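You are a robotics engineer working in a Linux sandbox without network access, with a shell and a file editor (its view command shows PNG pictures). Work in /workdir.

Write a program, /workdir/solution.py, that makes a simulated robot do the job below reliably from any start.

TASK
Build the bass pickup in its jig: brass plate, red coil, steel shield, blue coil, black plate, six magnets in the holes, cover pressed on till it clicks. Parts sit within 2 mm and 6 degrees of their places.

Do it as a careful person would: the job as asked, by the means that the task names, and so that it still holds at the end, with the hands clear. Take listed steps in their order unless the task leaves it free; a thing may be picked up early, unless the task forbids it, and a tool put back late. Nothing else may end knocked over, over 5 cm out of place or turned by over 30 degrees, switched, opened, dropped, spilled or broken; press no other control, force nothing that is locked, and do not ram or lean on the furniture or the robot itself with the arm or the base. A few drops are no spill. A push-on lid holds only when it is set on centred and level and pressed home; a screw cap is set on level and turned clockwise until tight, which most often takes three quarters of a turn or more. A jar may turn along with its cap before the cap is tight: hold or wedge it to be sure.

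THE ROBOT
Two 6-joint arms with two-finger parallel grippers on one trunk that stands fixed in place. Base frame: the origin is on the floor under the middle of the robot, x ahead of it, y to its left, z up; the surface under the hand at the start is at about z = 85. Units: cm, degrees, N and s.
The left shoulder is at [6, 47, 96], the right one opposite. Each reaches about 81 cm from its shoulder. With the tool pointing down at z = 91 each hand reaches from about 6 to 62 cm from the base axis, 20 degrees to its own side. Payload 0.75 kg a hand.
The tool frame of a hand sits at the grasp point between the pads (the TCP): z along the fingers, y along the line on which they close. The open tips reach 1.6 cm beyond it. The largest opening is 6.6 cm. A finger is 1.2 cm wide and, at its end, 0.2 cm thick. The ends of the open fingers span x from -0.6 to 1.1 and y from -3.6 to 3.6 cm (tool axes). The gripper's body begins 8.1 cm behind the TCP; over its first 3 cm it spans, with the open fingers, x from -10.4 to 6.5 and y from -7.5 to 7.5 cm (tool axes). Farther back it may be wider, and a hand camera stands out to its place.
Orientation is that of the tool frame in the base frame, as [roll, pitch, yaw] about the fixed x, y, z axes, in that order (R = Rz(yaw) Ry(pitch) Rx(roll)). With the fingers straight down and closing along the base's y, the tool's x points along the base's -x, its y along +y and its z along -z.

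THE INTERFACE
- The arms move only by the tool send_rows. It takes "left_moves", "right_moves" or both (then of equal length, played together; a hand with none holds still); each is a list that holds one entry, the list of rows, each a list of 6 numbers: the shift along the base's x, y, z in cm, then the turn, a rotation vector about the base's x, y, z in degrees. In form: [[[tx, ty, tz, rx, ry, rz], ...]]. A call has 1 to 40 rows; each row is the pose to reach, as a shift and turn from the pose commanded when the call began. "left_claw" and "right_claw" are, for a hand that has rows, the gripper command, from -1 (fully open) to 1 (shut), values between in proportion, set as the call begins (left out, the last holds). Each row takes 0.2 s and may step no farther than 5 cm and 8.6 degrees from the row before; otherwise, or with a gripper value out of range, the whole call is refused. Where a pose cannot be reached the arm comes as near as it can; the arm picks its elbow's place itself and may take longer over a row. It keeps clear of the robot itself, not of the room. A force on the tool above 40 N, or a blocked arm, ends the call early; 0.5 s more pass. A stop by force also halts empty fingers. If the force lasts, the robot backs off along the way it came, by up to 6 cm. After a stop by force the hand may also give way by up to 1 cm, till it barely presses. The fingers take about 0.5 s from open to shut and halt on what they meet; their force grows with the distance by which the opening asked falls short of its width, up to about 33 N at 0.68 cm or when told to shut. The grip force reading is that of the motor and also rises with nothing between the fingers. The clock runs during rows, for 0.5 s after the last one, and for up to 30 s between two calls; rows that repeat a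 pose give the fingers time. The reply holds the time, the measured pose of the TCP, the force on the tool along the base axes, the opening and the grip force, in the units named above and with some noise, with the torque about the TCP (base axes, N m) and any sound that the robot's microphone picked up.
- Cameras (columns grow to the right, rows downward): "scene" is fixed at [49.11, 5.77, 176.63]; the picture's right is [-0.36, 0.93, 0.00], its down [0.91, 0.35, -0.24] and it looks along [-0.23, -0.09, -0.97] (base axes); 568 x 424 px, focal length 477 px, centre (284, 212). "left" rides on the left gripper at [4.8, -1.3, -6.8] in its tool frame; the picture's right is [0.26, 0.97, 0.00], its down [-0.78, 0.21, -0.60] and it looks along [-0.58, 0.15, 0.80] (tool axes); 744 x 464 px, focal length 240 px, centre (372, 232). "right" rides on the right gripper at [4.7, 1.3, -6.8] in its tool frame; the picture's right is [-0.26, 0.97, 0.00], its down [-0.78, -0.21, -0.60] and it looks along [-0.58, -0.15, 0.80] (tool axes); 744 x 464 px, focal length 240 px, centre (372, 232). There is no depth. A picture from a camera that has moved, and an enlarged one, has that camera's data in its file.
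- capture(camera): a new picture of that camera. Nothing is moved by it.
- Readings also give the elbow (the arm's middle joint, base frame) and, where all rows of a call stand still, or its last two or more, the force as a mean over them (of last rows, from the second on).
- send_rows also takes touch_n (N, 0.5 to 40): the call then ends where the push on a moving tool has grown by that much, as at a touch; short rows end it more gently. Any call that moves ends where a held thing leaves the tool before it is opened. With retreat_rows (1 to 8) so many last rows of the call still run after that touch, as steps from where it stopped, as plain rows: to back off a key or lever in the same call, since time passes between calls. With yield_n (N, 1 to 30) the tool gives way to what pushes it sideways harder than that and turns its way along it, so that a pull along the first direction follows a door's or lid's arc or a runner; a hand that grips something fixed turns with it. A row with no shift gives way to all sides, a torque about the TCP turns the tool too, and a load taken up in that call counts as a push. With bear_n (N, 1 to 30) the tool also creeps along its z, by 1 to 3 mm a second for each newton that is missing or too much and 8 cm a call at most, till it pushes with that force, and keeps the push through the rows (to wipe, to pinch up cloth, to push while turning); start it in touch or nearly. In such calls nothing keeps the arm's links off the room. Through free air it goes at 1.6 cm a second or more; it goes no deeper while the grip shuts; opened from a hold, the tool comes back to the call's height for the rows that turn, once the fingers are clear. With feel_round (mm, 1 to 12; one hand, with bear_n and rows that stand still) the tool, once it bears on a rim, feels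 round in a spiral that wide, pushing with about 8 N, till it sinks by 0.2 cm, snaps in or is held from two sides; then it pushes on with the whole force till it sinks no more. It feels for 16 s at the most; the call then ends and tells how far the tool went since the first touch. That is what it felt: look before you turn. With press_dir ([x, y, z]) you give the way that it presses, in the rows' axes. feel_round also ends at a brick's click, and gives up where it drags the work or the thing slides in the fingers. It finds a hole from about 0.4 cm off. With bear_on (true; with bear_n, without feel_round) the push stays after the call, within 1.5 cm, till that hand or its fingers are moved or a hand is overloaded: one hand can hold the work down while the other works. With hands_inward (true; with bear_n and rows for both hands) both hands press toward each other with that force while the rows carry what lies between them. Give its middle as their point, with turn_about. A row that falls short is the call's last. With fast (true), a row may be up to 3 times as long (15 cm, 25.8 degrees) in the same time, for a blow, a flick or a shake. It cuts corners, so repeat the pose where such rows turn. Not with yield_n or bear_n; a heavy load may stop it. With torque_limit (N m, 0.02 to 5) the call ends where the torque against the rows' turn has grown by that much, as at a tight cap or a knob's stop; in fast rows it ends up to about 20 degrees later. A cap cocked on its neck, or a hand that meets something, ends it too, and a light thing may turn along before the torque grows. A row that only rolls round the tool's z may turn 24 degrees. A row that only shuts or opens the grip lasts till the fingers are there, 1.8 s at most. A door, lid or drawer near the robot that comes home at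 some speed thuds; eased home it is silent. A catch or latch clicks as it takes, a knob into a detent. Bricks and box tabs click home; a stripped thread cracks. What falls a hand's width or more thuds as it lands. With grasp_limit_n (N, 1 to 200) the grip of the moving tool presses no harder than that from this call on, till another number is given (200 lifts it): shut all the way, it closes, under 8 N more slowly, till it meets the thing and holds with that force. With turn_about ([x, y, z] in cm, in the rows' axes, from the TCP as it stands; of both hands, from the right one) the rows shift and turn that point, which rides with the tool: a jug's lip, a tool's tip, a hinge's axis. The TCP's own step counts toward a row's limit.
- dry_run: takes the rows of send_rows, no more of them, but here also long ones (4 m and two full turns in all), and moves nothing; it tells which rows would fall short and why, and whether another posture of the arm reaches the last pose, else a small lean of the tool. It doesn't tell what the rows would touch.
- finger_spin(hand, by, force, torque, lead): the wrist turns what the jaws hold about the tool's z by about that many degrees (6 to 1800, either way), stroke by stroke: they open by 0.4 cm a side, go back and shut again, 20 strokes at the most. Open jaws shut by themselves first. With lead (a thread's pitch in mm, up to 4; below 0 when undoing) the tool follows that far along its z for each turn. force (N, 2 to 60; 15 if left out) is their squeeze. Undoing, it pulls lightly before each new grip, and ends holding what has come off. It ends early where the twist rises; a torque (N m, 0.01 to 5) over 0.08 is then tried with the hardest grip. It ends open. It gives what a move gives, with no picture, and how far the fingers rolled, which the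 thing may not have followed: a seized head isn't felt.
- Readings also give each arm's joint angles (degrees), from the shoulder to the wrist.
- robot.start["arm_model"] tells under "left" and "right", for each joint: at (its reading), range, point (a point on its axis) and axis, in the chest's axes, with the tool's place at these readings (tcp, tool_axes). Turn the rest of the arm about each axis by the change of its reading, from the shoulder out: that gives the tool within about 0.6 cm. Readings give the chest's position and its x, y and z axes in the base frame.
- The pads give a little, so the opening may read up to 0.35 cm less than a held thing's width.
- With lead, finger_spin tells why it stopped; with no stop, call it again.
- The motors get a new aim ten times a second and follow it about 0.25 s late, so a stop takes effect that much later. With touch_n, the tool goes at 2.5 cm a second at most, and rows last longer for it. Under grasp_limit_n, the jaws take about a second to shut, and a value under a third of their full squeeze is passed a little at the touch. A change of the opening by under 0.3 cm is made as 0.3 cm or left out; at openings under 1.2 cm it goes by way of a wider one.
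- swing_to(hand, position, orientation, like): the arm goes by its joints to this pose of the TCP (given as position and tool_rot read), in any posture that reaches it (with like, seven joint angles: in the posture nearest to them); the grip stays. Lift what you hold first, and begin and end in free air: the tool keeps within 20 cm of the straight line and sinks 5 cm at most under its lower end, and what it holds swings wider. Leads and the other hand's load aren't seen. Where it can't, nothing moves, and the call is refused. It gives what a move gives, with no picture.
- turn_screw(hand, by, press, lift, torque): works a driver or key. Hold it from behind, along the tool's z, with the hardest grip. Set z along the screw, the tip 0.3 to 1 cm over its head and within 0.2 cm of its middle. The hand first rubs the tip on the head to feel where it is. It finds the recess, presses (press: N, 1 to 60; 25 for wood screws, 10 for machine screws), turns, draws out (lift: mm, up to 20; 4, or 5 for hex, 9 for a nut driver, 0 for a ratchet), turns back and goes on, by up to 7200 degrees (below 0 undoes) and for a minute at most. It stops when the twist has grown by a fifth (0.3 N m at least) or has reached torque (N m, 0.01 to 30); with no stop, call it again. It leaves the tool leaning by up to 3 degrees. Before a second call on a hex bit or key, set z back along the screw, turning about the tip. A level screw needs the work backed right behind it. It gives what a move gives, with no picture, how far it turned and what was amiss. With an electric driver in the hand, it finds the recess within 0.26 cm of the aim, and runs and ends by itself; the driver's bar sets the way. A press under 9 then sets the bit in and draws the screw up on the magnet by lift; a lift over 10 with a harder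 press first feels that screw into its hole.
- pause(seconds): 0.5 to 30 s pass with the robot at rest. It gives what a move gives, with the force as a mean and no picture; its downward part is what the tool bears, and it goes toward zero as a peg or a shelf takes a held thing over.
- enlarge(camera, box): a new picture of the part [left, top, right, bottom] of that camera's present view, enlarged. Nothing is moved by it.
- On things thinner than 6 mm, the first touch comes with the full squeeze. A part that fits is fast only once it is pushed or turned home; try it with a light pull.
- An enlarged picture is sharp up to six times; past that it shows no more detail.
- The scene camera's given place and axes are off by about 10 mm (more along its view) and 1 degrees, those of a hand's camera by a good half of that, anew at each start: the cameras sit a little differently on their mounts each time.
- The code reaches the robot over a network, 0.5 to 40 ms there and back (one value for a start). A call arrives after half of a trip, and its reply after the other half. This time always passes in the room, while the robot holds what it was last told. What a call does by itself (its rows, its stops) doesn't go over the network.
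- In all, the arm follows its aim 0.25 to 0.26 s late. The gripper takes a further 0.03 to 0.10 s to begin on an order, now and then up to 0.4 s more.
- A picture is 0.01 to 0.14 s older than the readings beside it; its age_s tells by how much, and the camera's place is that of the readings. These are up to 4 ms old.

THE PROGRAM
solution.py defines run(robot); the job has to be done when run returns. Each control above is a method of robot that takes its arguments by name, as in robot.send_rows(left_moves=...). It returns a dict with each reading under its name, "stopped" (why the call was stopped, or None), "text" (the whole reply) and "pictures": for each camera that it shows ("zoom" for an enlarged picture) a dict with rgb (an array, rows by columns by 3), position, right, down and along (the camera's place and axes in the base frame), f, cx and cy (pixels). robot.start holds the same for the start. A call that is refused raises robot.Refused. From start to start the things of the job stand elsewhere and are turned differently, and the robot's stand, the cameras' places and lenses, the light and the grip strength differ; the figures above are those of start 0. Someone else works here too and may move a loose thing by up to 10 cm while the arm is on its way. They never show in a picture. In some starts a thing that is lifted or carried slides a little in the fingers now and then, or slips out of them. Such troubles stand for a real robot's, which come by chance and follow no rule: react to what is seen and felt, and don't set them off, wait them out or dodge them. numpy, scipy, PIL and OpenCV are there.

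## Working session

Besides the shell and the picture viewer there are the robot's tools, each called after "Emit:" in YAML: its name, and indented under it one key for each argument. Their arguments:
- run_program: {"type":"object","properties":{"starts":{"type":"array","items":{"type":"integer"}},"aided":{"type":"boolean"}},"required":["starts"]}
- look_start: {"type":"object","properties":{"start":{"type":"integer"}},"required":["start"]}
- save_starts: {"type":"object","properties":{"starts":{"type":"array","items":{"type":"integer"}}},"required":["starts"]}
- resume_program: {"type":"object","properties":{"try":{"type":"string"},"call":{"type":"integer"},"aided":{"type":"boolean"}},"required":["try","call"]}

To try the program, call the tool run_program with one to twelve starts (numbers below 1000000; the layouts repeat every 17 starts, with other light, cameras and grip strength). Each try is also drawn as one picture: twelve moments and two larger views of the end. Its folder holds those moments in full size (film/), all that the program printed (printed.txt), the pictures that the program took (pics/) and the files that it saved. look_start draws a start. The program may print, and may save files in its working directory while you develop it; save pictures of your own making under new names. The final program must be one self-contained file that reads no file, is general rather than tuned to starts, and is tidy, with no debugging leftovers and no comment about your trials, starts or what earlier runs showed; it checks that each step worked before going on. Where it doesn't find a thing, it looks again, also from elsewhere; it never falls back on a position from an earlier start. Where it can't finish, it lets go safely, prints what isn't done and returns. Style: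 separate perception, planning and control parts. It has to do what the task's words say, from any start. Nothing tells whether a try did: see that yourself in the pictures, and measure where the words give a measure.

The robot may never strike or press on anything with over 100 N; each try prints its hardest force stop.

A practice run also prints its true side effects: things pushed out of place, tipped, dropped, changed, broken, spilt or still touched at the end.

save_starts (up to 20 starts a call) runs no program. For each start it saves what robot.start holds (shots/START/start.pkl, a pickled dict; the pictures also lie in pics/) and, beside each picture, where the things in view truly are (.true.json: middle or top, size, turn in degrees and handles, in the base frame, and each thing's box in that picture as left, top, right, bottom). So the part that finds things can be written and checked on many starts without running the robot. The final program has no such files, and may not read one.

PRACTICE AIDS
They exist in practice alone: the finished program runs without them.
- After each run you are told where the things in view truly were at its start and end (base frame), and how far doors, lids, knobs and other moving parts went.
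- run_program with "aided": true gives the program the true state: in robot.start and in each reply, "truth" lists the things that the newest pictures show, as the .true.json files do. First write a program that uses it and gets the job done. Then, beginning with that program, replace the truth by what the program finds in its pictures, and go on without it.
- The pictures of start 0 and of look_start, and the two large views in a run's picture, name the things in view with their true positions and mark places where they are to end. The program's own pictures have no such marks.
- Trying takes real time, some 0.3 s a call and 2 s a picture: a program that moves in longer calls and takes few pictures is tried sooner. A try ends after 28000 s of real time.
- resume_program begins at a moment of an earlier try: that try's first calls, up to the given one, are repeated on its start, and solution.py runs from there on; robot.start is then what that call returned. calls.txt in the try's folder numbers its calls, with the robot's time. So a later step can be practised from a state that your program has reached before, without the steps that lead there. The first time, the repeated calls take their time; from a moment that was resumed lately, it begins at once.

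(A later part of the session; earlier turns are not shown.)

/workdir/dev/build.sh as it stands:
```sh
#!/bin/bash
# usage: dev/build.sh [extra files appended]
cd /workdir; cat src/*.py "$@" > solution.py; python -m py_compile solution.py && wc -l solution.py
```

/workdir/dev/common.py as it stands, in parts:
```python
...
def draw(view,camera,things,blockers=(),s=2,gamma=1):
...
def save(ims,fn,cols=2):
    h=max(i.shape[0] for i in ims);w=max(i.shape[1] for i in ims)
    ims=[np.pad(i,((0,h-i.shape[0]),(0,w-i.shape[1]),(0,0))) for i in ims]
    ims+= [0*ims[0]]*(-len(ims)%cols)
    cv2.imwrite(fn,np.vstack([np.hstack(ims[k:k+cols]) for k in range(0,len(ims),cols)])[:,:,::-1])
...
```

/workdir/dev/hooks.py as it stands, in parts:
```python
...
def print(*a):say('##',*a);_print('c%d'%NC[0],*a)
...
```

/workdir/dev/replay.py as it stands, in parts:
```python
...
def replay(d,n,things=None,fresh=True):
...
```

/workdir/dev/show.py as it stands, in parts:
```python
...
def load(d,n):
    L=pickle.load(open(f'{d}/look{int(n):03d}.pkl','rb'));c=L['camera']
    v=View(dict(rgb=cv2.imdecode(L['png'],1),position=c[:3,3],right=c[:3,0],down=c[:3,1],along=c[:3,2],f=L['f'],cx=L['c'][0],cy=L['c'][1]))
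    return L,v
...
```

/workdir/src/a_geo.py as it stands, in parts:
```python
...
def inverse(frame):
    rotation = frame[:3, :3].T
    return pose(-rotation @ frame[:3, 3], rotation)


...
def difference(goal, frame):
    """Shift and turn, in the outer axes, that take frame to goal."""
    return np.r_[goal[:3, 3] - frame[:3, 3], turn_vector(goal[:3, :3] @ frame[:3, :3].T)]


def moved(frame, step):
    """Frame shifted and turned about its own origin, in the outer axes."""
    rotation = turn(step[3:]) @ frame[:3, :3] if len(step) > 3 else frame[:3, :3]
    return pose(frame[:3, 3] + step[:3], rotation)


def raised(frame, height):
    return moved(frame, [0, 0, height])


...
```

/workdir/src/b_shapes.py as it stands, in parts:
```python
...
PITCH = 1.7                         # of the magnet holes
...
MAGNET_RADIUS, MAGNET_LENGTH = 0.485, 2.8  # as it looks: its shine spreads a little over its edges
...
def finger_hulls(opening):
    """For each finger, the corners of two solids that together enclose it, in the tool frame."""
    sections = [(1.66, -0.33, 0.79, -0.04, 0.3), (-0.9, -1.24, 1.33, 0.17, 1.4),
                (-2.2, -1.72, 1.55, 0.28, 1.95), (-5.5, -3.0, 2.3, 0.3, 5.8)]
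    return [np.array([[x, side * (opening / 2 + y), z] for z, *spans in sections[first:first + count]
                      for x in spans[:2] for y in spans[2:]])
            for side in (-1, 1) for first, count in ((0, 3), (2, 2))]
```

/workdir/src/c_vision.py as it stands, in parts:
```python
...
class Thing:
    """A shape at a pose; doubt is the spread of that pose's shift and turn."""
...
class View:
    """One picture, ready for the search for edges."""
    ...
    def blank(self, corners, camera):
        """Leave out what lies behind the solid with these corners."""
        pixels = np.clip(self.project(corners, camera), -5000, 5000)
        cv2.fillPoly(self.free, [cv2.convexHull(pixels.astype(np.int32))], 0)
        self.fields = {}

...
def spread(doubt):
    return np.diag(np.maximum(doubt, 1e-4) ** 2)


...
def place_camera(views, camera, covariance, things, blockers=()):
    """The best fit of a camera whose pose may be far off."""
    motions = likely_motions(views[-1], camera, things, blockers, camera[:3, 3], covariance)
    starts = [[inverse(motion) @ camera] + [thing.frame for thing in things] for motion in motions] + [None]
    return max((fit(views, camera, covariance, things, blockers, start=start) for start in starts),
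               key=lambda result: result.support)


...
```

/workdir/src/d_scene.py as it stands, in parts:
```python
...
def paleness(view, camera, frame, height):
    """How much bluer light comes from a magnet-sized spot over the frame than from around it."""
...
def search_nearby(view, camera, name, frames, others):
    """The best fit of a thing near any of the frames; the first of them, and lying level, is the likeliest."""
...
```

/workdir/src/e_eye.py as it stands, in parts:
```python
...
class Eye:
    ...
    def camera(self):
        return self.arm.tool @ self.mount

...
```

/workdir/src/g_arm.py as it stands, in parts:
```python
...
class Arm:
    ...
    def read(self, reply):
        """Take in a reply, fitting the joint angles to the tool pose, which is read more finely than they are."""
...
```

View /workdir/dev/a.png

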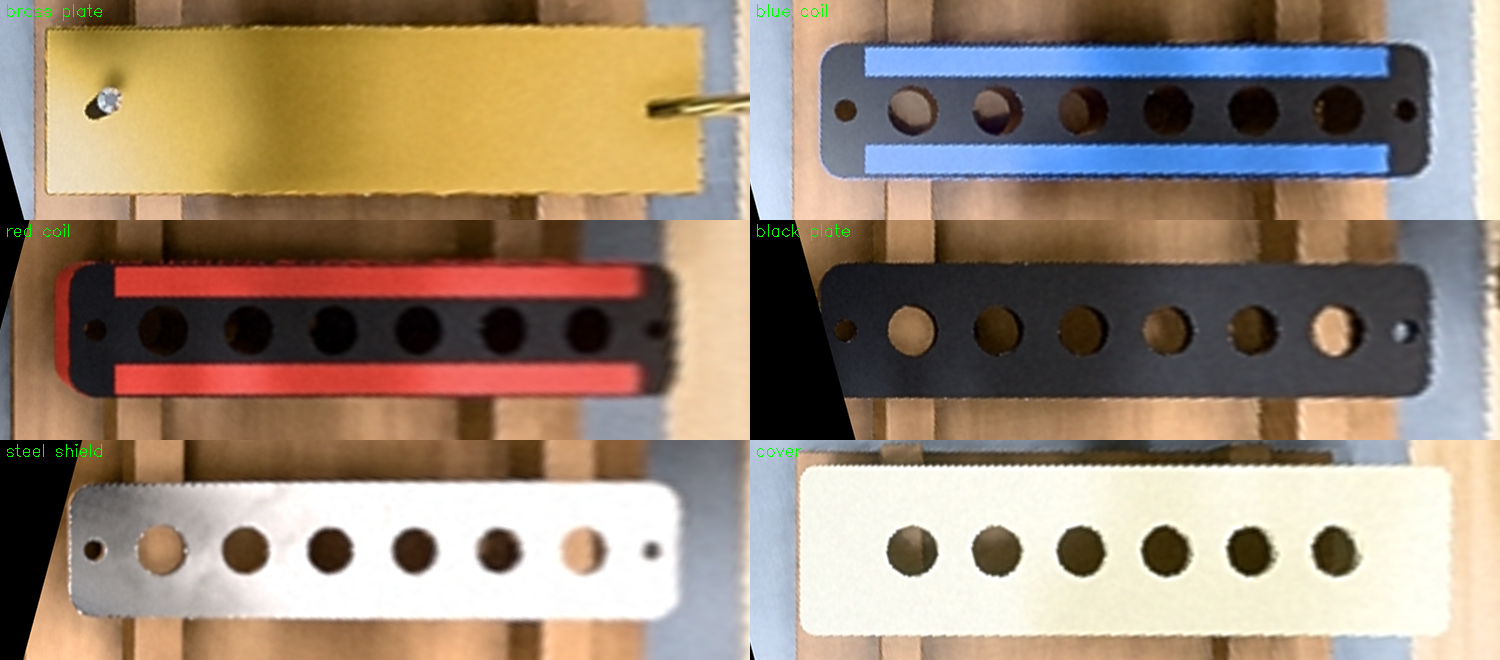

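Emit:
run_program:
  starts: [160,161,162,163,164,170007,340008,510009,680010,850011,17014,34010]
  aided: false

```text
start 160: the program ran to its end; ended at 577 s after 445 calls; force stops 0; side effects: none; picture: runs/033_start160/film.png
truly, at the start (base frame, cm): brass plate middle [42.8, 16.9, 87.7], turned 2.0 degrees; red coil middle [43.2, 4.1, 86.8], turned 2.0 degrees; steel shield middle [43.5, -2.1, 86.4], turned 2.0 degrees; blue coil middle [42.6, 23.3, 86.8], turned 2.0 degrees; black plate middle [43.0, 10.3, 86.4], turned 2.0 degrees; pole magnet middle [27.4, -8.0, 86.9], turned -89.0 degrees; pole magnet middle [27.5, -12.0, 86.9], turned -89.0 degrees; pole magnet middle [27.5, -16.0, 86.9], turned -89.0 degrees; pole magnet middle [31.2, -7.9, 86.9], turned -89.0 degrees; pole magnet middle [31.3, -11.9, 86.9], turned -89.0 degrees; pole magnet middle [31.3, -15.9, 86.9], turned -89.0 degrees; pickup cover middle [42.4, 29.9, 87.6], turned 2.0 degrees; magnet rack middle [29.4, -12.0, 85.7], turned -89.0 degrees; pickup parts rack middle [42.9, 13.7, 85.6], turned -88.0 degrees; sanding block middle [58.0, 4.0, 86.5], turned -10.0 degrees; felt buffing block middle [58.0, -8.0, 86.5], turned -78.0 degrees
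truly, at the end (base frame, cm): brass plate middle [29.6, 9.0, 87.8], turned -90.0 degrees; black plate middle [29.6, 8.9, 89.2], turned -90.0 degrees; pole magnet middle [29.6, 11.5, 88.3], turned -71.0 degrees; pole magnet middle [29.6, 8.1, 88.3], turned -79.0 degrees; pole magnet middle [29.7, 4.7, 88.3], turned -72.0 degrees; pole magnet middle [29.7, 13.2, 88.3], turned -68.0 degrees; pole magnet middle [29.7, 9.8, 88.3], turned -72.0 degrees; pole magnet middle [29.6, 6.4, 88.3], turned -73.0 degrees; pickup cover middle [29.6, 9.0, 88.3], turned -90.0 degrees; magnet rack middle [29.3, -12.1, 85.7], turned -89.0 degrees; pickup parts rack middle [42.9, 13.7, 85.6], turned -88.0 degrees
The pickup is built.

start 161: the program ran to its end; ended at 539 s after 408 calls; force stops 0; side effects: none; picture: runs/033_start161/film.png
truly, at the start (base frame, cm): brass plate middle [47.4, 6.8, 87.7], turned 0.0 degrees; red coil middle [47.3, -6.0, 86.8], turned 0.0 degrees; steel shield middle [47.3, -12.2, 86.4], turned 0.0 degrees; blue coil middle [47.4, 13.2, 86.8], turned 0.0 degrees; black plate middle [47.3, 0.2, 86.4], turned 0.0 degrees; pole magnet middle [32.5, -3.9, 86.9], turned -94.0 degrees; pole magnet middle [32.2, -7.9, 86.9], turned -94.0 degrees; pole magnet middle [31.9, -11.9, 86.9], turned -94.0 degrees; pole magnet middle [36.3, -4.2, 86.9], turned -94.0 degrees; pole magnet middle [36.0, -8.2, 86.9], turned -94.0 degrees; pole magnet middle [35.7, -12.2, 86.9], turned -94.0 degrees; pickup cover middle [47.5, 19.8, 87.6], turned 0.0 degrees; magnet rack middle [34.1, -8.1, 85.7], turned -94.0 degrees; pickup parts rack middle [47.4, 3.6, 85.6], turned -90.0 degrees; felt buffing block middle [63.0, -8.0, 86.5], turned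 -78.0 degrees; sanding block middle [63.0, 4.0, 86.5], turned -10.0 degrees
truly, at the end (base frame, cm): black plate middle [34.6, 9.0, 89.2], turned -90.0 degrees; pole magnet middle [34.6, 13.2, 88.3], turned -80.0 degrees; pole magnet middle [34.7, 9.8, 88.3], turned -82.0 degrees; pole magnet middle [34.6, 6.4, 88.3], turned -79.0 degrees; pole magnet middle [34.7, 11.5, 88.3], turned -94.0 degrees; pole magnet middle [34.7, 8.1, 88.3], turned -85.0 degrees; pole magnet middle [34.6, 4.7, 88.3], turned -81.0 degrees; pickup cover middle [34.6, 9.0, 88.3], turned -89.0 degrees; magnet rack middle [34.1, -8.2, 85.7], turned -94.0 degrees
The pickup is built.

start 162: the program ran to its end; ended at 948 s after 772 calls; force stops 0; side effects: none; picture: runs/033_start162/film.png
truly, at the start (base frame, cm): brass plate middle [47.8, 8.0, 87.7], turned -1.0 degrees; red coil middle [47.6, -4.8, 86.8], turned -1.0 degrees; steel shield middle [47.5, -11.0, 86.4], turned -1.0 degrees; blue coil middle [47.9, 14.4, 86.8], turned -1.0 degrees; black plate middle [47.7, 1.4, 86.4], turned -1.0 degrees; pole magnet middle [32.2, -6.1, 86.9], turned -91.0 degrees; pole magnet middle [32.1, -10.1, 86.9], turned -91.0 degrees; pole magnet middle [32.0, -14.1, 86.9], turned -91.0 degrees; pole magnet middle [36.0, -6.2, 86.9], turned -91.0 degrees; pole magnet middle [35.9, -10.2, 86.9], turned -91.0 degrees; pole magnet middle [35.8, -14.2, 86.9], turned -91.0 degrees; pickup cover middle [48.0, 21.0, 87.6], turned -1.0 degrees; magnet rack middle [34.0, -10.2, 85.7], turned -91.0 degrees; pickup parts rack middle [47.7, 4.8, 85.6], turned -91.0 degrees; sanding block middle [63.0, 4.0, 86.5], turned -10.0 degrees; felt buffing block middle [63.0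, -8.0, 86.5], turned -78.0 degrees
truly, at the end (base frame, cm): brass plate middle [34.6, 9.0, 87.8], turned -90.0 degrees; red coil middle [34.7, 8.9, 87.4], turned 90.0 degrees; steel shield middle [34.7, 8.9, 88.0], turned 90.0 degrees; blue coil middle [34.6, 9.0, 88.6], turned -90.0 degrees; black plate middle [34.6, 9.0, 89.2], turned -90.0 degrees; pole magnet middle [31.8, -9.3, 86.9], turned -80.0 degrees; pole magnet middle [31.4, -13.2, 86.9], turned -94.0 degrees; pole magnet middle [35.5, -9.6, 86.9], turned -95.0 degrees; pole magnet middle [35.2, -13.5, 86.9], turned -94.0 degrees; pickup cover middle [48.0, 21.0, 87.6], turned -1.0 degrees; magnet rack middle [33.6, -9.4, 85.7], turned -94.0 degrees
Trying again, as the magnet is not where it was.
Trying again, as the magnet does not go into its place.
Trying again, as the magnet is not where it was.
Trying again, as the magnet does not go into its place.
Trying again, as the magnet is not where it was.
Trying again, as the magnet does not go into its place.
Trying again, as the magnet is not where it was.
Trying again, as the magnet does not go into its place.
Giving up, as 8 attempts at one step failed. Not done: magnet, magnet, magnet, magnet, magnet, cover, pressing the cover home.

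start 163: the program ran to its end; ended at 575 s after 441 calls; force stops 0; side effects: none; picture: runs/033_start163/film.png
truly, at the start (base frame, cm): brass plate middle [53.0, -1.3, 87.7], turned -3.0 degrees; red coil middle [52.4, -14.1, 86.8], turned -3.0 degrees; steel shield middle [52.1, -20.3, 86.4], turned -3.0 degrees; blue coil middle [53.3, 5.1, 86.8], turned -3.0 degrees; black plate middle [52.7, -7.9, 86.4], turned -3.0 degrees; pole magnet middle [37.2, -16.0, 86.9], turned -96.0 degrees; pole magnet middle [36.8, -20.0, 86.9], turned -96.0 degrees; pole magnet middle [36.3, -24.0, 86.9], turned -96.0 degrees; pole magnet middle [41.0, -16.5, 86.9], turned -96.0 degrees; pole magnet middle [40.5, -20.4, 86.9], turned -96.0 degrees; pole magnet middle [40.1, -24.4, 86.9], turned -96.0 degrees; pickup cover middle [53.6, 11.7, 87.6], turned -3.0 degrees; magnet rack middle [38.7, -20.2, 85.7], turned -96.0 degrees; pickup parts rack middle [52.8, -4.5, 85.6], turned -93.0 degrees
truly, at the end (base frame, cm): brass plate middle [39.6, -1.0, 87.8], turned 90.0 degrees; black plate middle [39.6, -0.9, 89.2], turned 90.0 degrees; pole magnet middle [39.6, 3.3, 88.3], turned -82.0 degrees; pole magnet middle [39.6, -0.1, 88.3], turned -86.0 degrees; pole magnet middle [39.6, -3.5, 88.3], turned -86.0 degrees; pole magnet middle [39.6, 1.6, 88.3], turned -81.0 degrees; pole magnet middle [39.6, -1.8, 88.3], turned -81.0 degrees; pole magnet middle [39.6, -5.2, 88.3], turned -80.0 degrees; pickup cover middle [39.6, -1.0, 88.3], turned -90.0 degrees; magnet rack middle [38.5, -20.5, 85.7], turned -98.0 degrees
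The pickup is built.

start 164: the program ran to its end; ended at 559 s after 422 calls; force stops 0; side effects: none; picture: runs/033_start164/film.png
truly, at the start (base frame, cm): brass plate middle [42.2, 9.7, 87.7], turned 2.0 degrees; red coil middle [42.6, -3.1, 86.8], turned 2.0 degrees; steel shield middle [42.8, -9.3, 86.4], turned 2.0 degrees; blue coil middle [42.0, 16.1, 86.8], turned 2.0 degrees; black plate middle [42.4, 3.1, 86.4], turned 2.0 degrees; pole magnet middle [26.6, -4.5, 86.9], turned -87.0 degrees; pole magnet middle [26.8, -8.5, 86.9], turned -87.0 degrees; pole magnet middle [27.1, -12.5, 86.9], turned -87.0 degrees; pole magnet middle [30.4, -4.3, 86.9], turned -87.0 degrees; pole magnet middle [30.6, -8.3, 86.9], turned -87.0 degrees; pole magnet middle [30.8, -12.3, 86.9], turned -87.0 degrees; pickup cover middle [41.8, 22.7, 87.6], turned 2.0 degrees; magnet rack middle [28.7, -8.4, 85.7], turned -87.0 degrees; pickup parts rack middle [42.3, 6.5, 85.6], turned -88.0 degrees; sanding block middle [58.0, 4.0, 86.5], turned -10.0 degrees; felt buffing block middle [58.0, -8.0, 86.5], turned -78.0 degrees
truly, at the end (base frame, cm): brass plate middle [29.6, 9.0, 87.8], turned -90.0 degrees; black plate middle [29.6, 9.0, 89.2], turned -90.0 degrees; pole magnet middle [29.7, 11.5, 88.3], turned -75.0 degrees; pole magnet middle [29.6, 8.1, 88.3], turned -69.0 degrees; pole magnet middle [29.6, 4.7, 88.3], turned -77.0 degrees; pole magnet middle [29.6, 13.2, 88.3], turned -74.0 degrees; pole magnet middle [29.6, 9.8, 88.3], turned -79.0 degrees; pole magnet middle [29.6, 6.4, 88.3], turned -77.0 degrees; pickup cover middle [29.6, 9.0, 88.3], turned -90.0 degrees; magnet rack middle [28.7, -8.5, 85.7], turned -89.0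 degrees; wax tin lid middle [60.0, -18.0, 87.9], turned -90.0 degrees; wax tin middle [60.0, -18.0, 86.4], turned -90.0 degrees
The pickup is built.

start 170007: the program ran to its end; ended at 647 s after 524 calls; force stops 0; side effects: none; picture: runs/033_start170007/film.png
truly, at the start (base frame, cm): brass plate middle [42.8, 16.9, 87.7], turned 2.0 degrees; red coil middle [43.2, 4.1, 86.8], turned 2.0 degrees; steel shield middle [43.5, -2.1, 86.4], turned 2.0 degrees; blue coil middle [42.6, 23.3, 86.8], turned 2.0 degrees; black plate middle [43.0, 10.3, 86.4], turned 2.0 degrees; pole magnet middle [27.4, -8.0, 86.9], turned -89.0 degrees; pole magnet middle [27.5, -12.0, 86.9], turned -89.0 degrees; pole magnet middle [27.5, -16.0, 86.9], turned -89.0 degrees; pole magnet middle [31.2, -7.9, 86.9], turned -89.0 degrees; pole magnet middle [31.3, -11.9, 86.9], turned -89.0 degrees; pole magnet middle [31.3, -15.9, 86.9], turned -89.0 degrees; pickup cover middle [42.4, 29.9, 87.6], turned 2.0 degrees; magnet rack middle [29.4, -12.0, 85.7], turned -89.0 degrees; pickup parts rack middle [42.9, 13.7, 85.6], turned -88.0 degrees; sanding block middle [58.0, 4.0, 86.5], turned -10.0 degrees; felt buffing block middle [58.0, -8.0, 86.5], turned -78.0 degrees
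truly, at the end (base frame, cm): brass plate middle [29.6, 9.0, 87.8], turned -90.0 degrees; black plate middle [29.6, 9.0, 89.2], turned -90.0 degrees; pole magnet middle [29.6, 11.5, 88.3], turned -87.0 degrees; pole magnet middle [29.6, 8.1, 88.3], turned -78.0 degrees; pole magnet middle [29.6, 6.4, 88.3], turned -74.0 degrees; pole magnet middle [29.6, 13.2, 88.3], turned -74.0 degrees; pole magnet middle [29.6, 9.8, 88.3], turned -76.0 degrees; pole magnet middle [29.6, 4.7, 88.3], turned -74.0 degrees; pickup cover middle [29.6, 9.0, 88.3], turned -90.0 degrees; magnet rack middle [29.3, -12.3, 85.7], turned -90.0 degrees; pickup parts rack middle [42.9, 13.7, 85.6], turned -88.0 degrees; wax tin lid middle [60.0, -18.0, 87.9], turned -90.0 degrees; wax tin middle [60.0, -18.0, 86.4], turned -90.0 degrees
The pickup is built.

start 340008: the program ran to its end; ended at 578 s after 447 calls; force stops 0; side effects: none; picture: runs/033_start340008/film.png
truly, at the start (base frame, cm): brass plate middle [47.4, 6.8, 87.7], turned 0.0 degrees; red coil middle [47.3, -6.0, 86.8], turned 0.0 degrees; steel shield middle [47.3, -12.2, 86.4], turned 0.0 degrees; blue coil middle [47.4, 13.2, 86.8], turned 0.0 degrees; black plate middle [47.3, 0.2, 86.4], turned 0.0 degrees; pole magnet middle [32.5, -3.9, 86.9], turned -94.0 degrees; pole magnet middle [32.2, -7.9, 86.9], turned -94.0 degrees; pole magnet middle [31.9, -11.9, 86.9], turned -94.0 degrees; pole magnet middle [36.3, -4.2, 86.9], turned -94.0 degrees; pole magnet middle [36.0, -8.2, 86.9], turned -94.0 degrees; pole magnet middle [35.7, -12.2, 86.9], turned -94.0 degrees; pickup cover middle [47.5, 19.8, 87.6], turned 0.0 degrees; magnet rack middle [34.1, -8.1, 85.7], turned -94.0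 degrees; pickup parts rack middle [47.4, 3.6, 85.6], turned -90.0 degrees; felt buffing block middle [63.0, -8.0, 86.5], turned -78.0 degrees; wax tin lid middle [65.0, -18.0, 87.9], turned -90.0 degrees
truly, at the end (base frame, cm): brass plate middle [34.6, 9.0, 87.8], turned -90.0 degrees; black plate middle [34.6, 9.0, 89.2], turned -90.0 degrees; pole magnet middle [34.6, 13.2, 88.3], turned -81.0 degrees; pole magnet middle [34.6, 9.8, 88.3], turned -82.0 degrees; pole magnet middle [34.7, 6.4, 88.3], turned -81.0 degrees; pole magnet middle [34.6, 11.5, 88.3], turned -83.0 degrees; pole magnet middle [34.6, 8.1, 88.3], turned -85.0 degrees; pole magnet middle [34.7, 4.7, 88.3], turned -77.0 degrees; pickup cover middle [34.6, 9.0, 88.3], turned -89.0 degrees; magnet rack middle [34.1, -8.0, 85.7], turned -93.0 degrees
The pickup is built.

start 510009: the program ran to its end; ended at 580 s after 435 calls; force stops 0; side effects: none; picture: runs/033_start510009/film.png
truly, at the start (base frame, cm): brass plate middle [47.8, 8.0, 87.7], turned -1.0 degrees; red coil middle [47.6, -4.8, 86.8], turned -1.0 degrees; steel shield middle [47.5, -11.0, 86.4], turned -1.0 degrees; blue coil middle [47.9, 14.4, 86.8], turned -1.0 degrees; black plate middle [47.7, 1.4, 86.4], turned -1.0 degrees; pole magnet middle [32.2, -6.1, 86.9], turned -91.0 degrees; pole magnet middle [32.1, -10.1, 86.9], turned -91.0 degrees; pole magnet middle [32.0, -14.1, 86.9], turned -91.0 degrees; pole magnet middle [36.0, -6.2, 86.9], turned -91.0 degrees; pole magnet middle [35.9, -10.2, 86.9], turned -91.0 degrees; pole magnet middle [35.8, -14.2, 86.9], turned -91.0 degrees; pickup cover middle [48.0, 21.0, 87.6], turned -1.0 degrees; magnet rack middle [34.0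, -10.2, 85.7], turned -91.0 degrees; pickup parts rack middle [47.7, 4.8, 85.6], turned -91.0 degrees; felt buffing block middle [63.0, -8.0, 86.5], turned -78.0 degrees
truly, at the end (base frame, cm): brass plate middle [34.6, 9.0, 87.8], turned -90.0 degrees; black plate middle [34.6, 9.0, 89.2], turned -90.0 degrees; pole magnet middle [34.6, 11.5, 88.3], turned -78.0 degrees; pole magnet middle [34.6, 9.8, 88.3], turned -83.0 degrees; pole magnet middle [34.6, 4.7, 88.3], turned -75.0 degrees; pole magnet middle [34.6, 13.2, 88.3], turned -85.0 degrees; pole magnet middle [34.6, 8.1, 88.3], turned -75.0 degrees; pole magnet middle [34.6, 6.4, 88.3], turned -77.0 degrees; pickup cover middle [34.6, 9.0, 88.3], turned -89.0 degrees; magnet rack middle [33.9, -10.2, 85.7], turned -92.0 degrees
The pickup is built.

start 680010: the program ran to its end; ended at 572 s after 447 calls; force stops 0; side effects: none; picture: runs/033_start680010/film.png
truly, at the start (base frame, cm): brass plate middle [53.0, -1.3, 87.7], turned -3.0 degrees; red coil middle [52.4, -14.1, 86.8], turned -3.0 degrees; steel shield middle [52.1, -20.3, 86.4], turned -3.0 degrees; blue coil middle [53.3, 5.1, 86.8], turned -3.0 degrees; black plate middle [52.7, -7.9, 86.4], turned -3.0 degrees; pole magnet middle [37.2, -16.0, 86.9], turned -96.0 degrees; pole magnet middle [36.8, -20.0, 86.9], turned -96.0 degrees; pole magnet middle [36.3, -24.0, 86.9], turned -96.0 degrees; pole magnet middle [41.0, -16.5, 86.9], turned -96.0 degrees; pole magnet middle [40.5, -20.4, 86.9], turned -96.0 degrees; pole magnet middle [40.1, -24.4, 86.9], turned -96.0 degrees; pickup cover middle [53.6, 11.7, 87.6], turned -3.0 degrees; magnet rack middle [38.7, -20.2, 85.7], turned -96.0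 degrees; pickup parts rack middle [52.8, -4.5, 85.6], turned -93.0 degrees; felt buffing block middle [68.0, -18.0, 86.5], turned -78.0 degrees; wax tin lid middle [70.0, -28.0, 87.9], turned -90.0 degrees
truly, at the end (base frame, cm): brass plate middle [39.6, -1.0, 87.8], turned 90.0 degrees; black plate middle [39.7, -0.9, 89.2], turned 90.0 degrees; pole magnet middle [39.6, 3.3, 88.3], turned -84.0 degrees; pole magnet middle [39.6, -0.1, 88.3], turned -86.0 degrees; pole magnet middle [39.7, -3.5, 88.3], turned -79.0 degrees; pole magnet middle [39.6, 1.6, 88.3], turned -83.0 degrees; pole magnet middle [39.6, -1.8, 88.3], turned -81.0 degrees; pole magnet middle [39.6, -5.2, 88.3], turned -79.0 degrees; pickup cover middle [39.6, -1.0, 88.3], turned -90.0 degrees; magnet rack middle [38.5, -20.4, 85.7], turned -96.0 degrees
The pickup is built.

start 850011: the program ran to its end; ended at 542 s after 412 calls; force stops 0; side effects: none; picture: runs/033_start850011/film.png
truly, at the start (base frame, cm): brass plate middle [42.2, 9.7, 87.7], turned 2.0 degrees; red coil middle [42.6, -3.1, 86.8], turned 2.0 degrees; steel shield middle [42.8, -9.3, 86.4], turned 2.0 degrees; blue coil middle [42.0, 16.1, 86.8], turned 2.0 degrees; black plate middle [42.4, 3.1, 86.4], turned 2.0 degrees; pole magnet middle [26.6, -4.5, 86.9], turned -87.0 degrees; pole magnet middle [26.8, -8.5, 86.9], turned -87.0 degrees; pole magnet middle [27.1, -12.5, 86.9], turned -87.0 degrees; pole magnet middle [30.4, -4.3, 86.9], turned -87.0 degrees; pole magnet middle [30.6, -8.3, 86.9], turned -87.0 degrees; pole magnet middle [30.8, -12.3, 86.9], turned -87.0 degrees; pickup cover middle [41.8, 22.7, 87.6], turned 2.0 degrees; magnet rack middle [28.7,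 -8.4, 85.7], turned -87.0 degrees; pickup parts rack middle [42.3, 6.5, 85.6], turned -88.0 degrees; sanding block middle [58.0, 4.0, 86.5], turned -10.0 degrees; felt buffing block middle [58.0, -8.0, 86.5], turned -78.0 degrees
truly, at the end (base frame, cm): brass plate middle [29.6, 9.0, 87.8], turned -90.0 degrees; black plate middle [29.6, 9.0, 89.2], turned -90.0 degrees; pole magnet middle [29.6, 11.5, 88.3], turned -78.0 degrees; pole magnet middle [29.6, 8.1, 88.3], turned -86.0 degrees; pole magnet middle [29.6, 4.7, 88.3], turned -73.0 degrees; pole magnet middle [29.6, 13.2, 88.3], turned -71.0 degrees; pole magnet middle [29.6, 9.8, 88.3], turned -78.0 degrees; pole magnet middle [29.6, 6.4, 88.3], turned -81.0 degrees; pickup cover middle [29.6, 9.0, 88.3], turned -91.0 degrees; magnet rack middle [28.7, -8.5, 85.7], turned -88.0 degrees; pickup parts rack middle [42.3, 6.5, 85.6], turned -88.0 degrees
The pickup is built.

start 17014: the program ran to its end; ended at 569 s after 437 calls; force stops 0; side effects: none; picture: runs/033_start17014/film.png
truly, at the start (base frame, cm): brass plate middle [53.2, 5.2, 87.7], turned 0.0 degrees; red coil middle [53.2, -7.6, 86.8], turned 0.0 degrees; steel shield middle [53.2, -13.8, 86.4], turned 0.0 degrees; blue coil middle [53.2, 11.6, 86.8], turned 0.0 degrees; black plate middle [53.2, -1.4, 86.4], turned 0.0 degrees; pole magnet middle [37.4, -11.5, 86.9], turned -101.0 degrees; pole magnet middle [36.6, -15.5, 86.9], turned -101.0 degrees; pole magnet middle [35.8, -19.4, 86.9], turned -101.0 degrees; pole magnet middle [41.1, -12.3, 86.9], turned -101.0 degrees; pole magnet middle [40.4, -16.2, 86.9], turned -101.0 degrees; pole magnet middle [39.6, -20.1, 86.9], turned -101.0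 degrees; pickup cover middle [53.2, 18.2, 87.6], turned 0.0 degrees; magnet rack middle [38.5, -15.8, 85.7], turned -101.0 degrees; pickup parts rack middle [53.2, 2.0, 85.6], turned -90.0 degrees; felt buffing block middle [68.0, -13.0, 86.5], turned -78.0 degrees; wax tin lid middle [70.0, -23.0, 87.9], turned -90.0 degrees
truly, at the end (base frame, cm): brass plate middle [39.6, 4.0, 87.8], turned -90.0 degrees; black plate middle [39.6, 3.9, 89.2], turned 90.0 degrees; pole magnet middle [39.6, 8.2, 88.3], turned -89.0 degrees; pole magnet middle [39.6, 4.8, 88.3], turned -96.0 degrees; pole magnet middle [39.6, 1.4, 88.3], turned -90.0 degrees; pole magnet middle [39.6, 6.5, 88.3], turned -80.0 degrees; pole magnet middle [39.6, 3.1, 88.3], turned -90.0 degrees; pole magnet middle [39.6, -0.3, 88.3], turned -87.0 degrees; pickup cover middle [39.6, 4.0, 88.3], turned -90.0 degrees; magnet rack middle [38.2, -16.0, 85.7], turned -100.0 degrees
The pickup is built.

start 34010: the program ran to its end; ended at 550 s after 404 calls; force stops 0; side effects: none; picture: runs/033_start34010/film.png
truly, at the start (base frame, cm): brass plate middle [53.0, -1.3, 87.7], turned -3.0 degrees; red coil middle [52.4, -14.1, 86.8], turned -3.0 degrees; steel shield middle [52.1, -20.3, 86.4], turned -3.0 degrees; blue coil middle [53.3, 5.1, 86.8], turned -3.0 degrees; black plate middle [52.7, -7.9, 86.4], turned -3.0 degrees; pole magnet middle [37.2, -16.0, 86.9], turned -96.0 degrees; pole magnet middle [36.8, -20.0, 86.9], turned -96.0 degrees; pole magnet middle [36.3, -24.0, 86.9], turned -96.0 degrees; pole magnet middle [41.0, -16.5, 86.9], turned -96.0 degrees; pole magnet middle [40.5, -20.4, 86.9], turned -96.0 degrees; pole magnet middle [40.1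, -24.4, 86.9], turned -96.0 degrees; pickup cover middle [53.6, 11.7, 87.6], turned -3.0 degrees; magnet rack middle [38.7, -20.2, 85.7], turned -96.0 degrees; pickup parts rack middle [52.8, -4.5, 85.6], turned -93.0 degrees; felt buffing block middle [68.0, -18.0, 86.5], turned -78.0 degrees; sanding block middle [68.0, -6.0, 86.5], turned -10.0 degrees
truly, at the end (base frame, cm): brass plate middle [39.6, -1.0, 87.8], turned 90.0 degrees; black plate middle [39.6, -0.9, 89.2], turned 90.0 degrees; pole magnet middle [39.6, 3.3, 88.3], turned -76.0 degrees; pole magnet middle [39.6, -0.1, 88.3], turned -84.0 degrees; pole magnet middle [39.6, -3.5, 88.3], turned -82.0 degrees; pole magnet middle [39.6, 1.6, 88.3], turned -82.0 degrees; pole magnet middle [39.6, -1.8, 88.3], turned -78.0 degrees; pole magnet middle [39.6, -5.2, 88.3], turned -80.0 degrees; pickup cover middle [39.6, -1.0, 88.3], turned -90.0 degrees; magnet rack middle [38.6, -20.4, 85.7], turned -96.0 degrees
The pickup is built.
```

View /workdir/runs/033_start162/film.png

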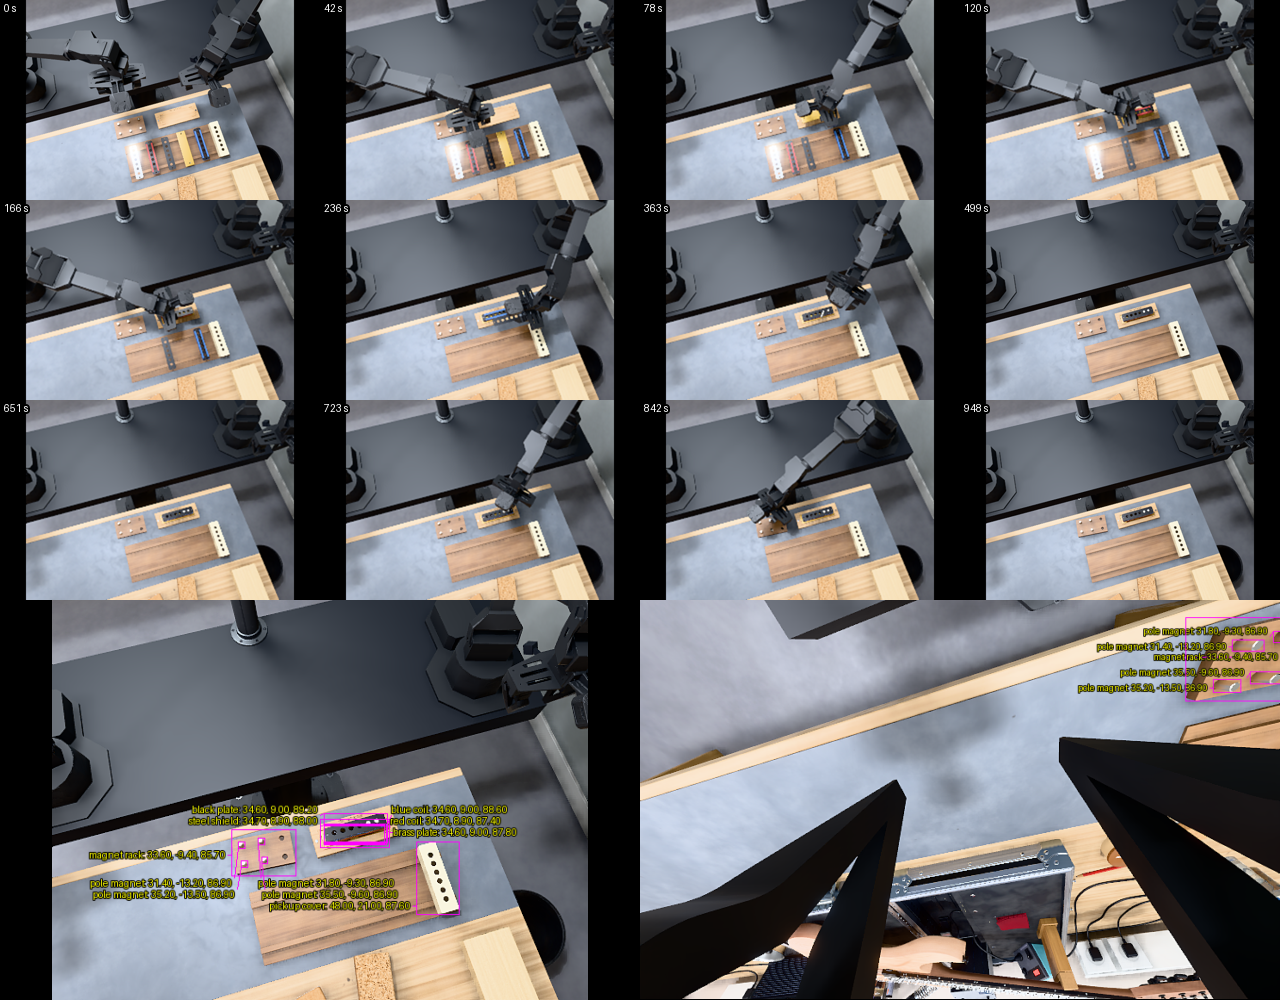

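```bash
cd /workdir; ls runs/033_start162/pics | grep png | tr '\n' ' '; grep capture runs/033_start162/calls.txt | awk '{printf "%s:%s ",$1,$2}'
```

```text
000_left.png 000_right.png 000_scene.png 002_left.png 004_left.png 007_left.png 009_right.png 012_right.png 014_right.png 015_scene.png 018_left.png 020_left.png 024_right.png 027_right.png 031_left.png 035_left.png 045_left.png 047_left.png 051_left.png 060_left.png 063_left.png 069_right.png 073_right.png 084_right.png 086_right.png 091_right.png 095_right.png 103_right.png 108_right.png 112_right.png 121_right.png 124_right.png 127_right.png 134_right.png 137_right.png 143_left.png 146_left.png 155_left.png 158_left.png 161_left.png 166_left.png 171_left.png 175_left.png 179_left.png 188_left.png 190_left.png 193_left.png 197_left.png 199_left.png 204_left.png 207_left.png 215_left.png 219_left.png 228_left.png 231_left.png 235_left.png 238_left.png 247_left.png 251_left.png 258_left.png 260_left.png 265_left.png 272_left.png 276_left.png 280_left.png 289_left.png 291_left.png 295_left.png 302_left.png 306_left.png 310_left.png 313_left.png 315_left.png 317_left.png 320_left.png 330_left.png 334_left.png 341_left.png 347_left.png 349_left.png 353_left.png 364_left.png 367_left.png 370_left.png 383_left.png 385_left.png 389_left.png 395_left.png 398_left.png 402_left.png 407_left.png 409_left.png 414_left.png 417_left.png 421_left.png 427_left.png 431_left.png 446_scene.png 448_left.png 450_left.png 453_right.png 455_right.png 459_left.png 461_left.png 464_left.png 473_left.png 479_left.png 485_left.png 487_left.png 493_left.png 499_left.png 502_left.png 506_left.png 514_left.png 516_left.png 522_left.png 530_left.png 533_left.png 538_left.png 545_left.png 547_left.png 550_left.png 558_left.png 561_left.png 575_scene.png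 577_left.png 579_left.png 582_right.png 584_right.png 587_left.png 590_left.png 593_left.png 601_left.png 605_left.png 611_left.png 613_left.png 618_left.png 624_left.png 628_left.png 633_left.png 640_left.png 642_left.png 645_left.png 654_left.png 657_left.png 661_left.png 669_left.png 671_left.png 675_left.png 682_left.png 685_left.png 701_scene.png 703_left.png 705_left.png 708_right.png 710_right.png 713_left.png 715_left.png 718_left.png 729_left.png 732_left.png 738_left.png 740_left.png 744_left.png 751_left.png 754_left.png 757_left.png 767_left.png 769_left.png 775_left.png 783_left.png 786_left.png 789_left.png 796_left.png 798_left.png 803_left.png 810_left.png 813_left.png 2:1.9 4:3.5 6:5.1 8:10.0 10:11.6 12:13.2 13:15.8 15:26.4 17:29.5 20:38.4 22:41.9 25:51.4 28:54.6 36:66.9 38:69.7 41:73.7 49:81.3 51:83.5 56:96.6 59:99.8 68:113.3 70:115.8 74:119.7 78:123.3 85:129.8 89:138.0 92:141.1 100:153.4 102:156.7 105:161.3 111:166.7 114:170.5 119:182.7 122:185.8 130:198.2 132:200.9 135:204.6 140:208.8 144:212.4 148:220.5 151:224.2 159:236.3 161:238.8 164:241.6 168:244.7 170:246.3 174:252.2 177:257.2 184:267.4 188:271.7 196:278.6 199:281.3 203:287.7 206:291.0 214:302.0 218:306.6 224:311.7 226:313.6 231:318.4 238:324.4 241:328.2 245:332.0 254:339.8 256:341.6 259:344.4 266:350.8 270:354.4 274:360.1 276:363.3 278:366.1 280:369.8 283:373.1 292:385.1 296:389.6 303:396.0 309:401.8 311:403.8 314:406.3 325:416.2 328:420.5 331:423.6 343:434.8 345:436.8 349:440.6 355:446.0 358:449.5 361:452.8 366:457.0 368:458.9 373:463.5 376:466.1 380:469.8 386:475.2 389:480.2 404:499.1 406:504.6 408:508.7 411:518.2 413:522.0 416:532.5 418:536.1 421:539.2 430:551.2 435:556.3 441:561.2 443:563.0 449:569.2 455:574.5 458:578.2 462:582.2 469:588.3 471:590.2 477:596.5 485:603.8 488:607.3 493:612.7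 499:618.0 501:619.8 504:622.4 512:629.4 515:634.2 528:651.3 530:656.5 532:660.3 535:669.5 537:673.2 540:683.4 542:686.1 545:689.3 553:700.3 557:704.5 563:709.6 565:711.4 570:716.1 576:721.2 579:725.0 584:729.8 591:735.9 593:737.7 596:740.2 605:748.2 608:751.9 612:756.4 619:762.4 621:764.3 625:767.8 632:774.1 635:778.9 651:799.5 653:805.0 655:808.7 658:818.2 660:822.0 663:831.9 665:835.3 668:838.5 678:851.5 681:855.1 687:860.3 689:862.1 693:865.9 700:872.3 703:875.7 706:878.7 715:886.7 717:888.6 723:894.2 731:901.5 734:904.9 737:907.9 744:913.9 746:915.8 751:920.7 758:927.0 761:932.0 
```

```bash
cd /workdir && python - <<'E'
import cv2,numpy as np
ims=[]
for n in (276,302,306,310,313,315):
    im=cv2.imread('runs/033_start162/pics/%03d_left.png'%n)[40:340,190:560];im=cv2.resize(im,None,fx=1.5,fy=1.5,interpolation=cv2.INTER_CUBIC);cv2.putText(im,str(n),(5,20),0,.7,(0,255,0),2);ims.append(im)
cv2.imwrite('dev/a.png',np.vstack([np.hstack(ims[:3]),np.hstack(ims[3:])]))
E
dev/build.sh dev/hooks.py
```

```text
1914 solution.py
```

View /workdir/dev/a.png

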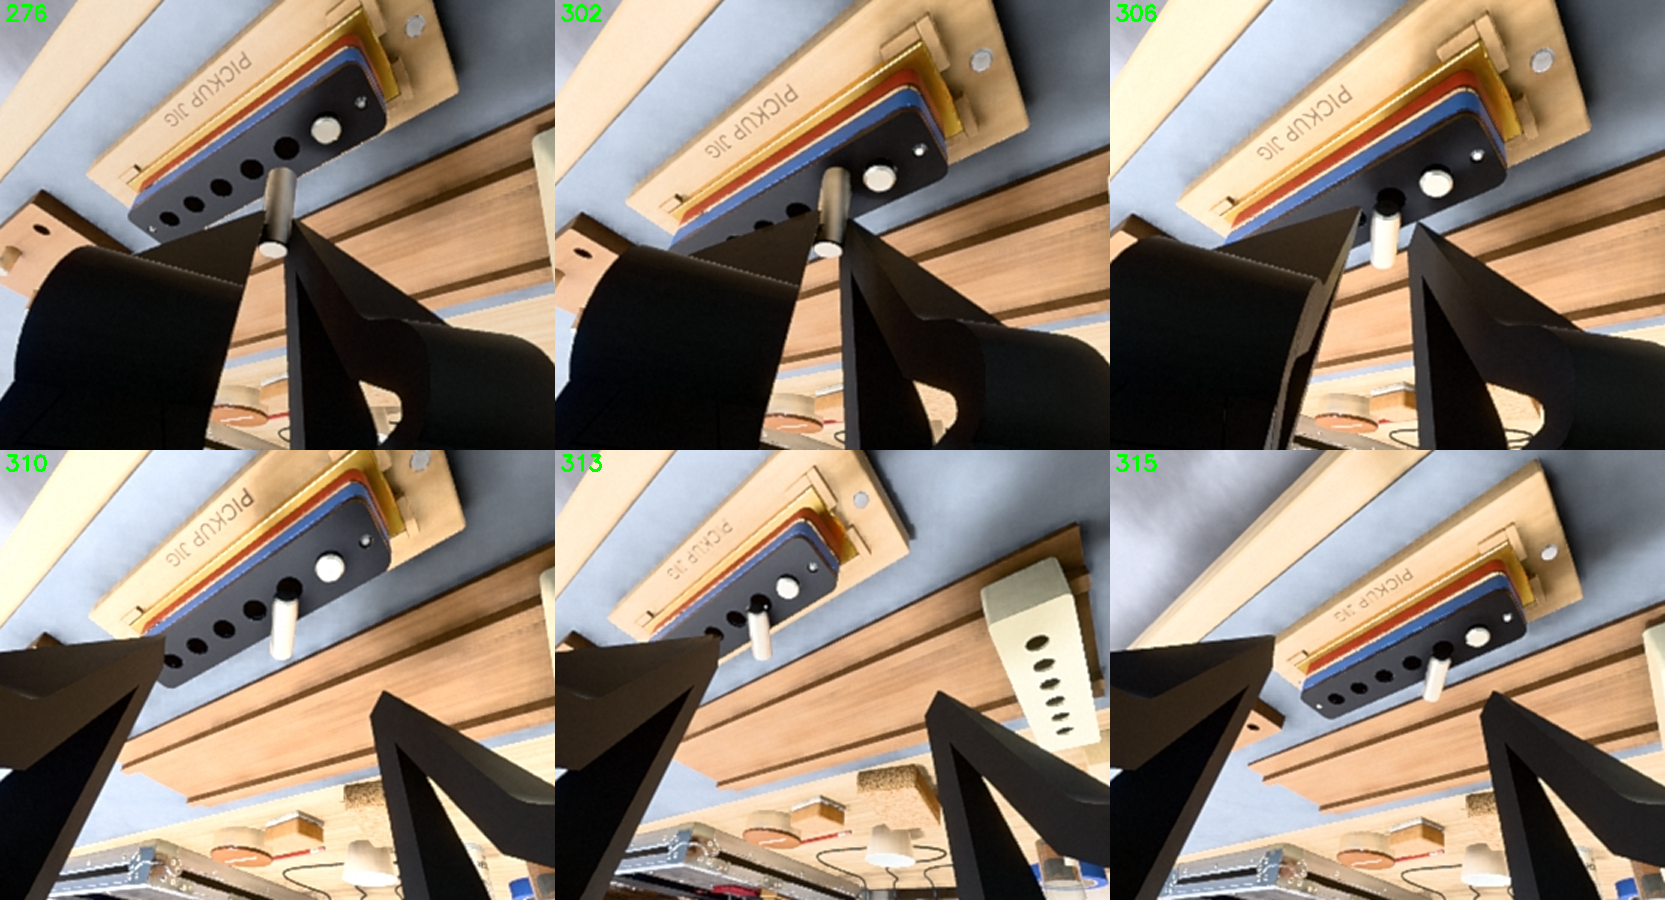

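Emit:
run_program:
  starts: [162]
  aided: true

```text
start 162: the program ran to its end; ended at 557 s after 433 calls; force stops 0; side effects: none; picture: runs/034_start162/film.png
truly, at the start (base frame, cm): brass plate middle [47.8, 8.0, 87.7], turned -1.0 degrees; red coil middle [47.6, -4.8, 86.8], turned -1.0 degrees; steel shield middle [47.5, -11.0, 86.4], turned -1.0 degrees; blue coil middle [47.9, 14.4, 86.8], turned -1.0 degrees; black plate middle [47.7, 1.4, 86.4], turned -1.0 degrees; pole magnet middle [32.2, -6.1, 86.9], turned -91.0 degrees; pole magnet middle [32.1, -10.1, 86.9], turned -91.0 degrees; pole magnet middle [32.0, -14.1, 86.9], turned -91.0 degrees; pole magnet middle [36.0, -6.2, 86.9], turned -91.0 degrees; pole magnet middle [35.9, -10.2, 86.9], turned -91.0 degrees; pole magnet middle [35.8, -14.2, 86.9], turned -91.0 degrees; pickup cover middle [48.0, 21.0, 87.6], turned -1.0 degrees; magnet rack middle [34.0, -10.2, 85.7], turned -91.0 degrees; pickup parts rack middle [47.7, 4.8, 85.6], turned -91.0 degrees; sanding block middle [63.0, 4.0, 86.5], turned -10.0 degrees; felt buffing block middle [63.0, -8.0, 86.5], turned -78.0 degrees
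truly, at the end (base frame, cm): brass plate middle [34.6, 9.0, 87.8], turned -90.0 degrees; black plate middle [34.6, 9.0, 89.2], turned -90.0 degrees; pole magnet middle [34.6, 13.2, 88.3], turned -77.0 degrees; pole magnet middle [34.6, 9.8, 88.3], turned -72.0 degrees; pole magnet middle [34.6, 6.4, 88.3], turned -72.0 degrees; pole magnet middle [34.6, 11.5, 88.3], turned -78.0 degrees; pole magnet middle [34.6, 8.1, 88.3], turned -78.0 degrees; pole magnet middle [34.6, 4.7, 88.3], turned -78.0 degrees; pickup cover middle [34.6, 9.0, 88.3], turned -89.0 degrees; magnet rack middle [33.9, -10.4, 85.7], turned -92.0 degrees
c430 The pickup is built.
 bra:o red:o ste:o blu:o bla:o mag:o mag:o mag:o mag:o mag:o mag:o cov:o
```

```bash
cd /workdir && cat > dev/t50.py <<'E'
exec(open('dev/replay.py').read().split("if __name__")[0])
from PIL import Image
d='runs/034_start162'
Ls=[pickle.load(open(f,'rb')) for f in sorted(glob.glob(d+'/look*.pkl'))]
L=[L for L in Ls if L['held'] and L['held'][0]=='magnet' and sum(t[0]=='magnet' and not l for t,l in zip(L['things'],L['loose']))==1][-1]
print(L['n'])
fixed=[Thing(t[0],t[1]) for t,l in zip(L['things'],L['loose']) if not l]
m1=[t for t in fixed if t.name=='magnet'][0];seat=moved(m1.frame,(fixed[0].frame[:3,0]*np.sign(-fixed[0].frame[1,0]))*PITCH)
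corr=(L['tool']@L['mount'])@inverse(L['camera'])
ims=[]
for n,op in ((306,1.67),(310,6.6),(313,6.6),(315,6.6)):
    f='runs/033_start162/pics/%03d_left.png'%n;J=json.load(open(f[:-3]+'json'));J['rgb']=np.array(Image.open(f).convert('RGB'));v=View(J)
    for c in finger_hulls(op):v.blank(c,L['mount'])
    r=place_camera([v],v.camera@inverse(L['camera'])@L['tool']@L['mount'],spread([.3,.3,.3,1,1,1]),fixed)
    print(n,'cam support %.2f'%r.support)
    for hs in ([1.2],[1.2,2.2],[2.2]):
        t=search_nearby(v,r.camera,'magnet',[raised(seat,h) for h in hs],fixed)
        print('   ',hs,'%d/%d'%(t.seen,100*t.support),difference(t.frame,seat),'pale %.2f'%paleness(v,r.camera,t.frame,MAGNET_LENGTH))
    ims.append(draw(v,r.camera,[t],fixed,s=3)[3*90:3*260,3*290:3*460])
save(ims,'dev/a.png',4)
E
python dev/t50.py
```

```text
50
306 cam support 0.76
    [1.2] 146/45 [-0.96  0.82  1.2  -0.    0.    0.  ] pale 0.26
    [1.2, 2.2] 146/45 [-0.96  0.82  1.2  -0.    0.    0.  ] pale 0.26
    [2.2] 92/44 [-0.41 -0.66  2.2   0.   -0.   -0.  ] pale 1.29
310 cam support 0.83
    [1.2] 110/53 [-0.7  -0.65  1.2   0.   -0.   -0.01] pale 0.11
    [1.2, 2.2] 110/53 [-0.7  -0.65  1.2   0.   -0.   -0.01] pale 0.11
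    [2.2] 131/50 [ 0.51 -0.45  2.2   0.    0.    0.  ] pale 1.19
313 cam support 0.85
    [1.2] 72/64 [-0.23  0.53  0.47 -0.96 -0.49  0.  ] pale 0.20
    [1.2, 2.2] 72/64 [-0.23  0.53  0.47 -0.96 -0.49  0.  ] pale 0.20
    [2.2] 86/54 [-0.42  0.85  1.01 -1.65 -0.83 -0.  ] pale 0.26
315 cam support 0.80
    [1.2] 102/54 [-1.03  0.65  1.2  -0.   -0.   -0.  ] pale 0.21
    [1.2, 2.2] 102/54 [-1.03  0.65  1.2  -0.   -0.   -0.  ] pale 0.21
    [2.2] 85/55 [-0.8   0.49  0.99 -1.09 -1.54 -0.  ] pale 0.20
```

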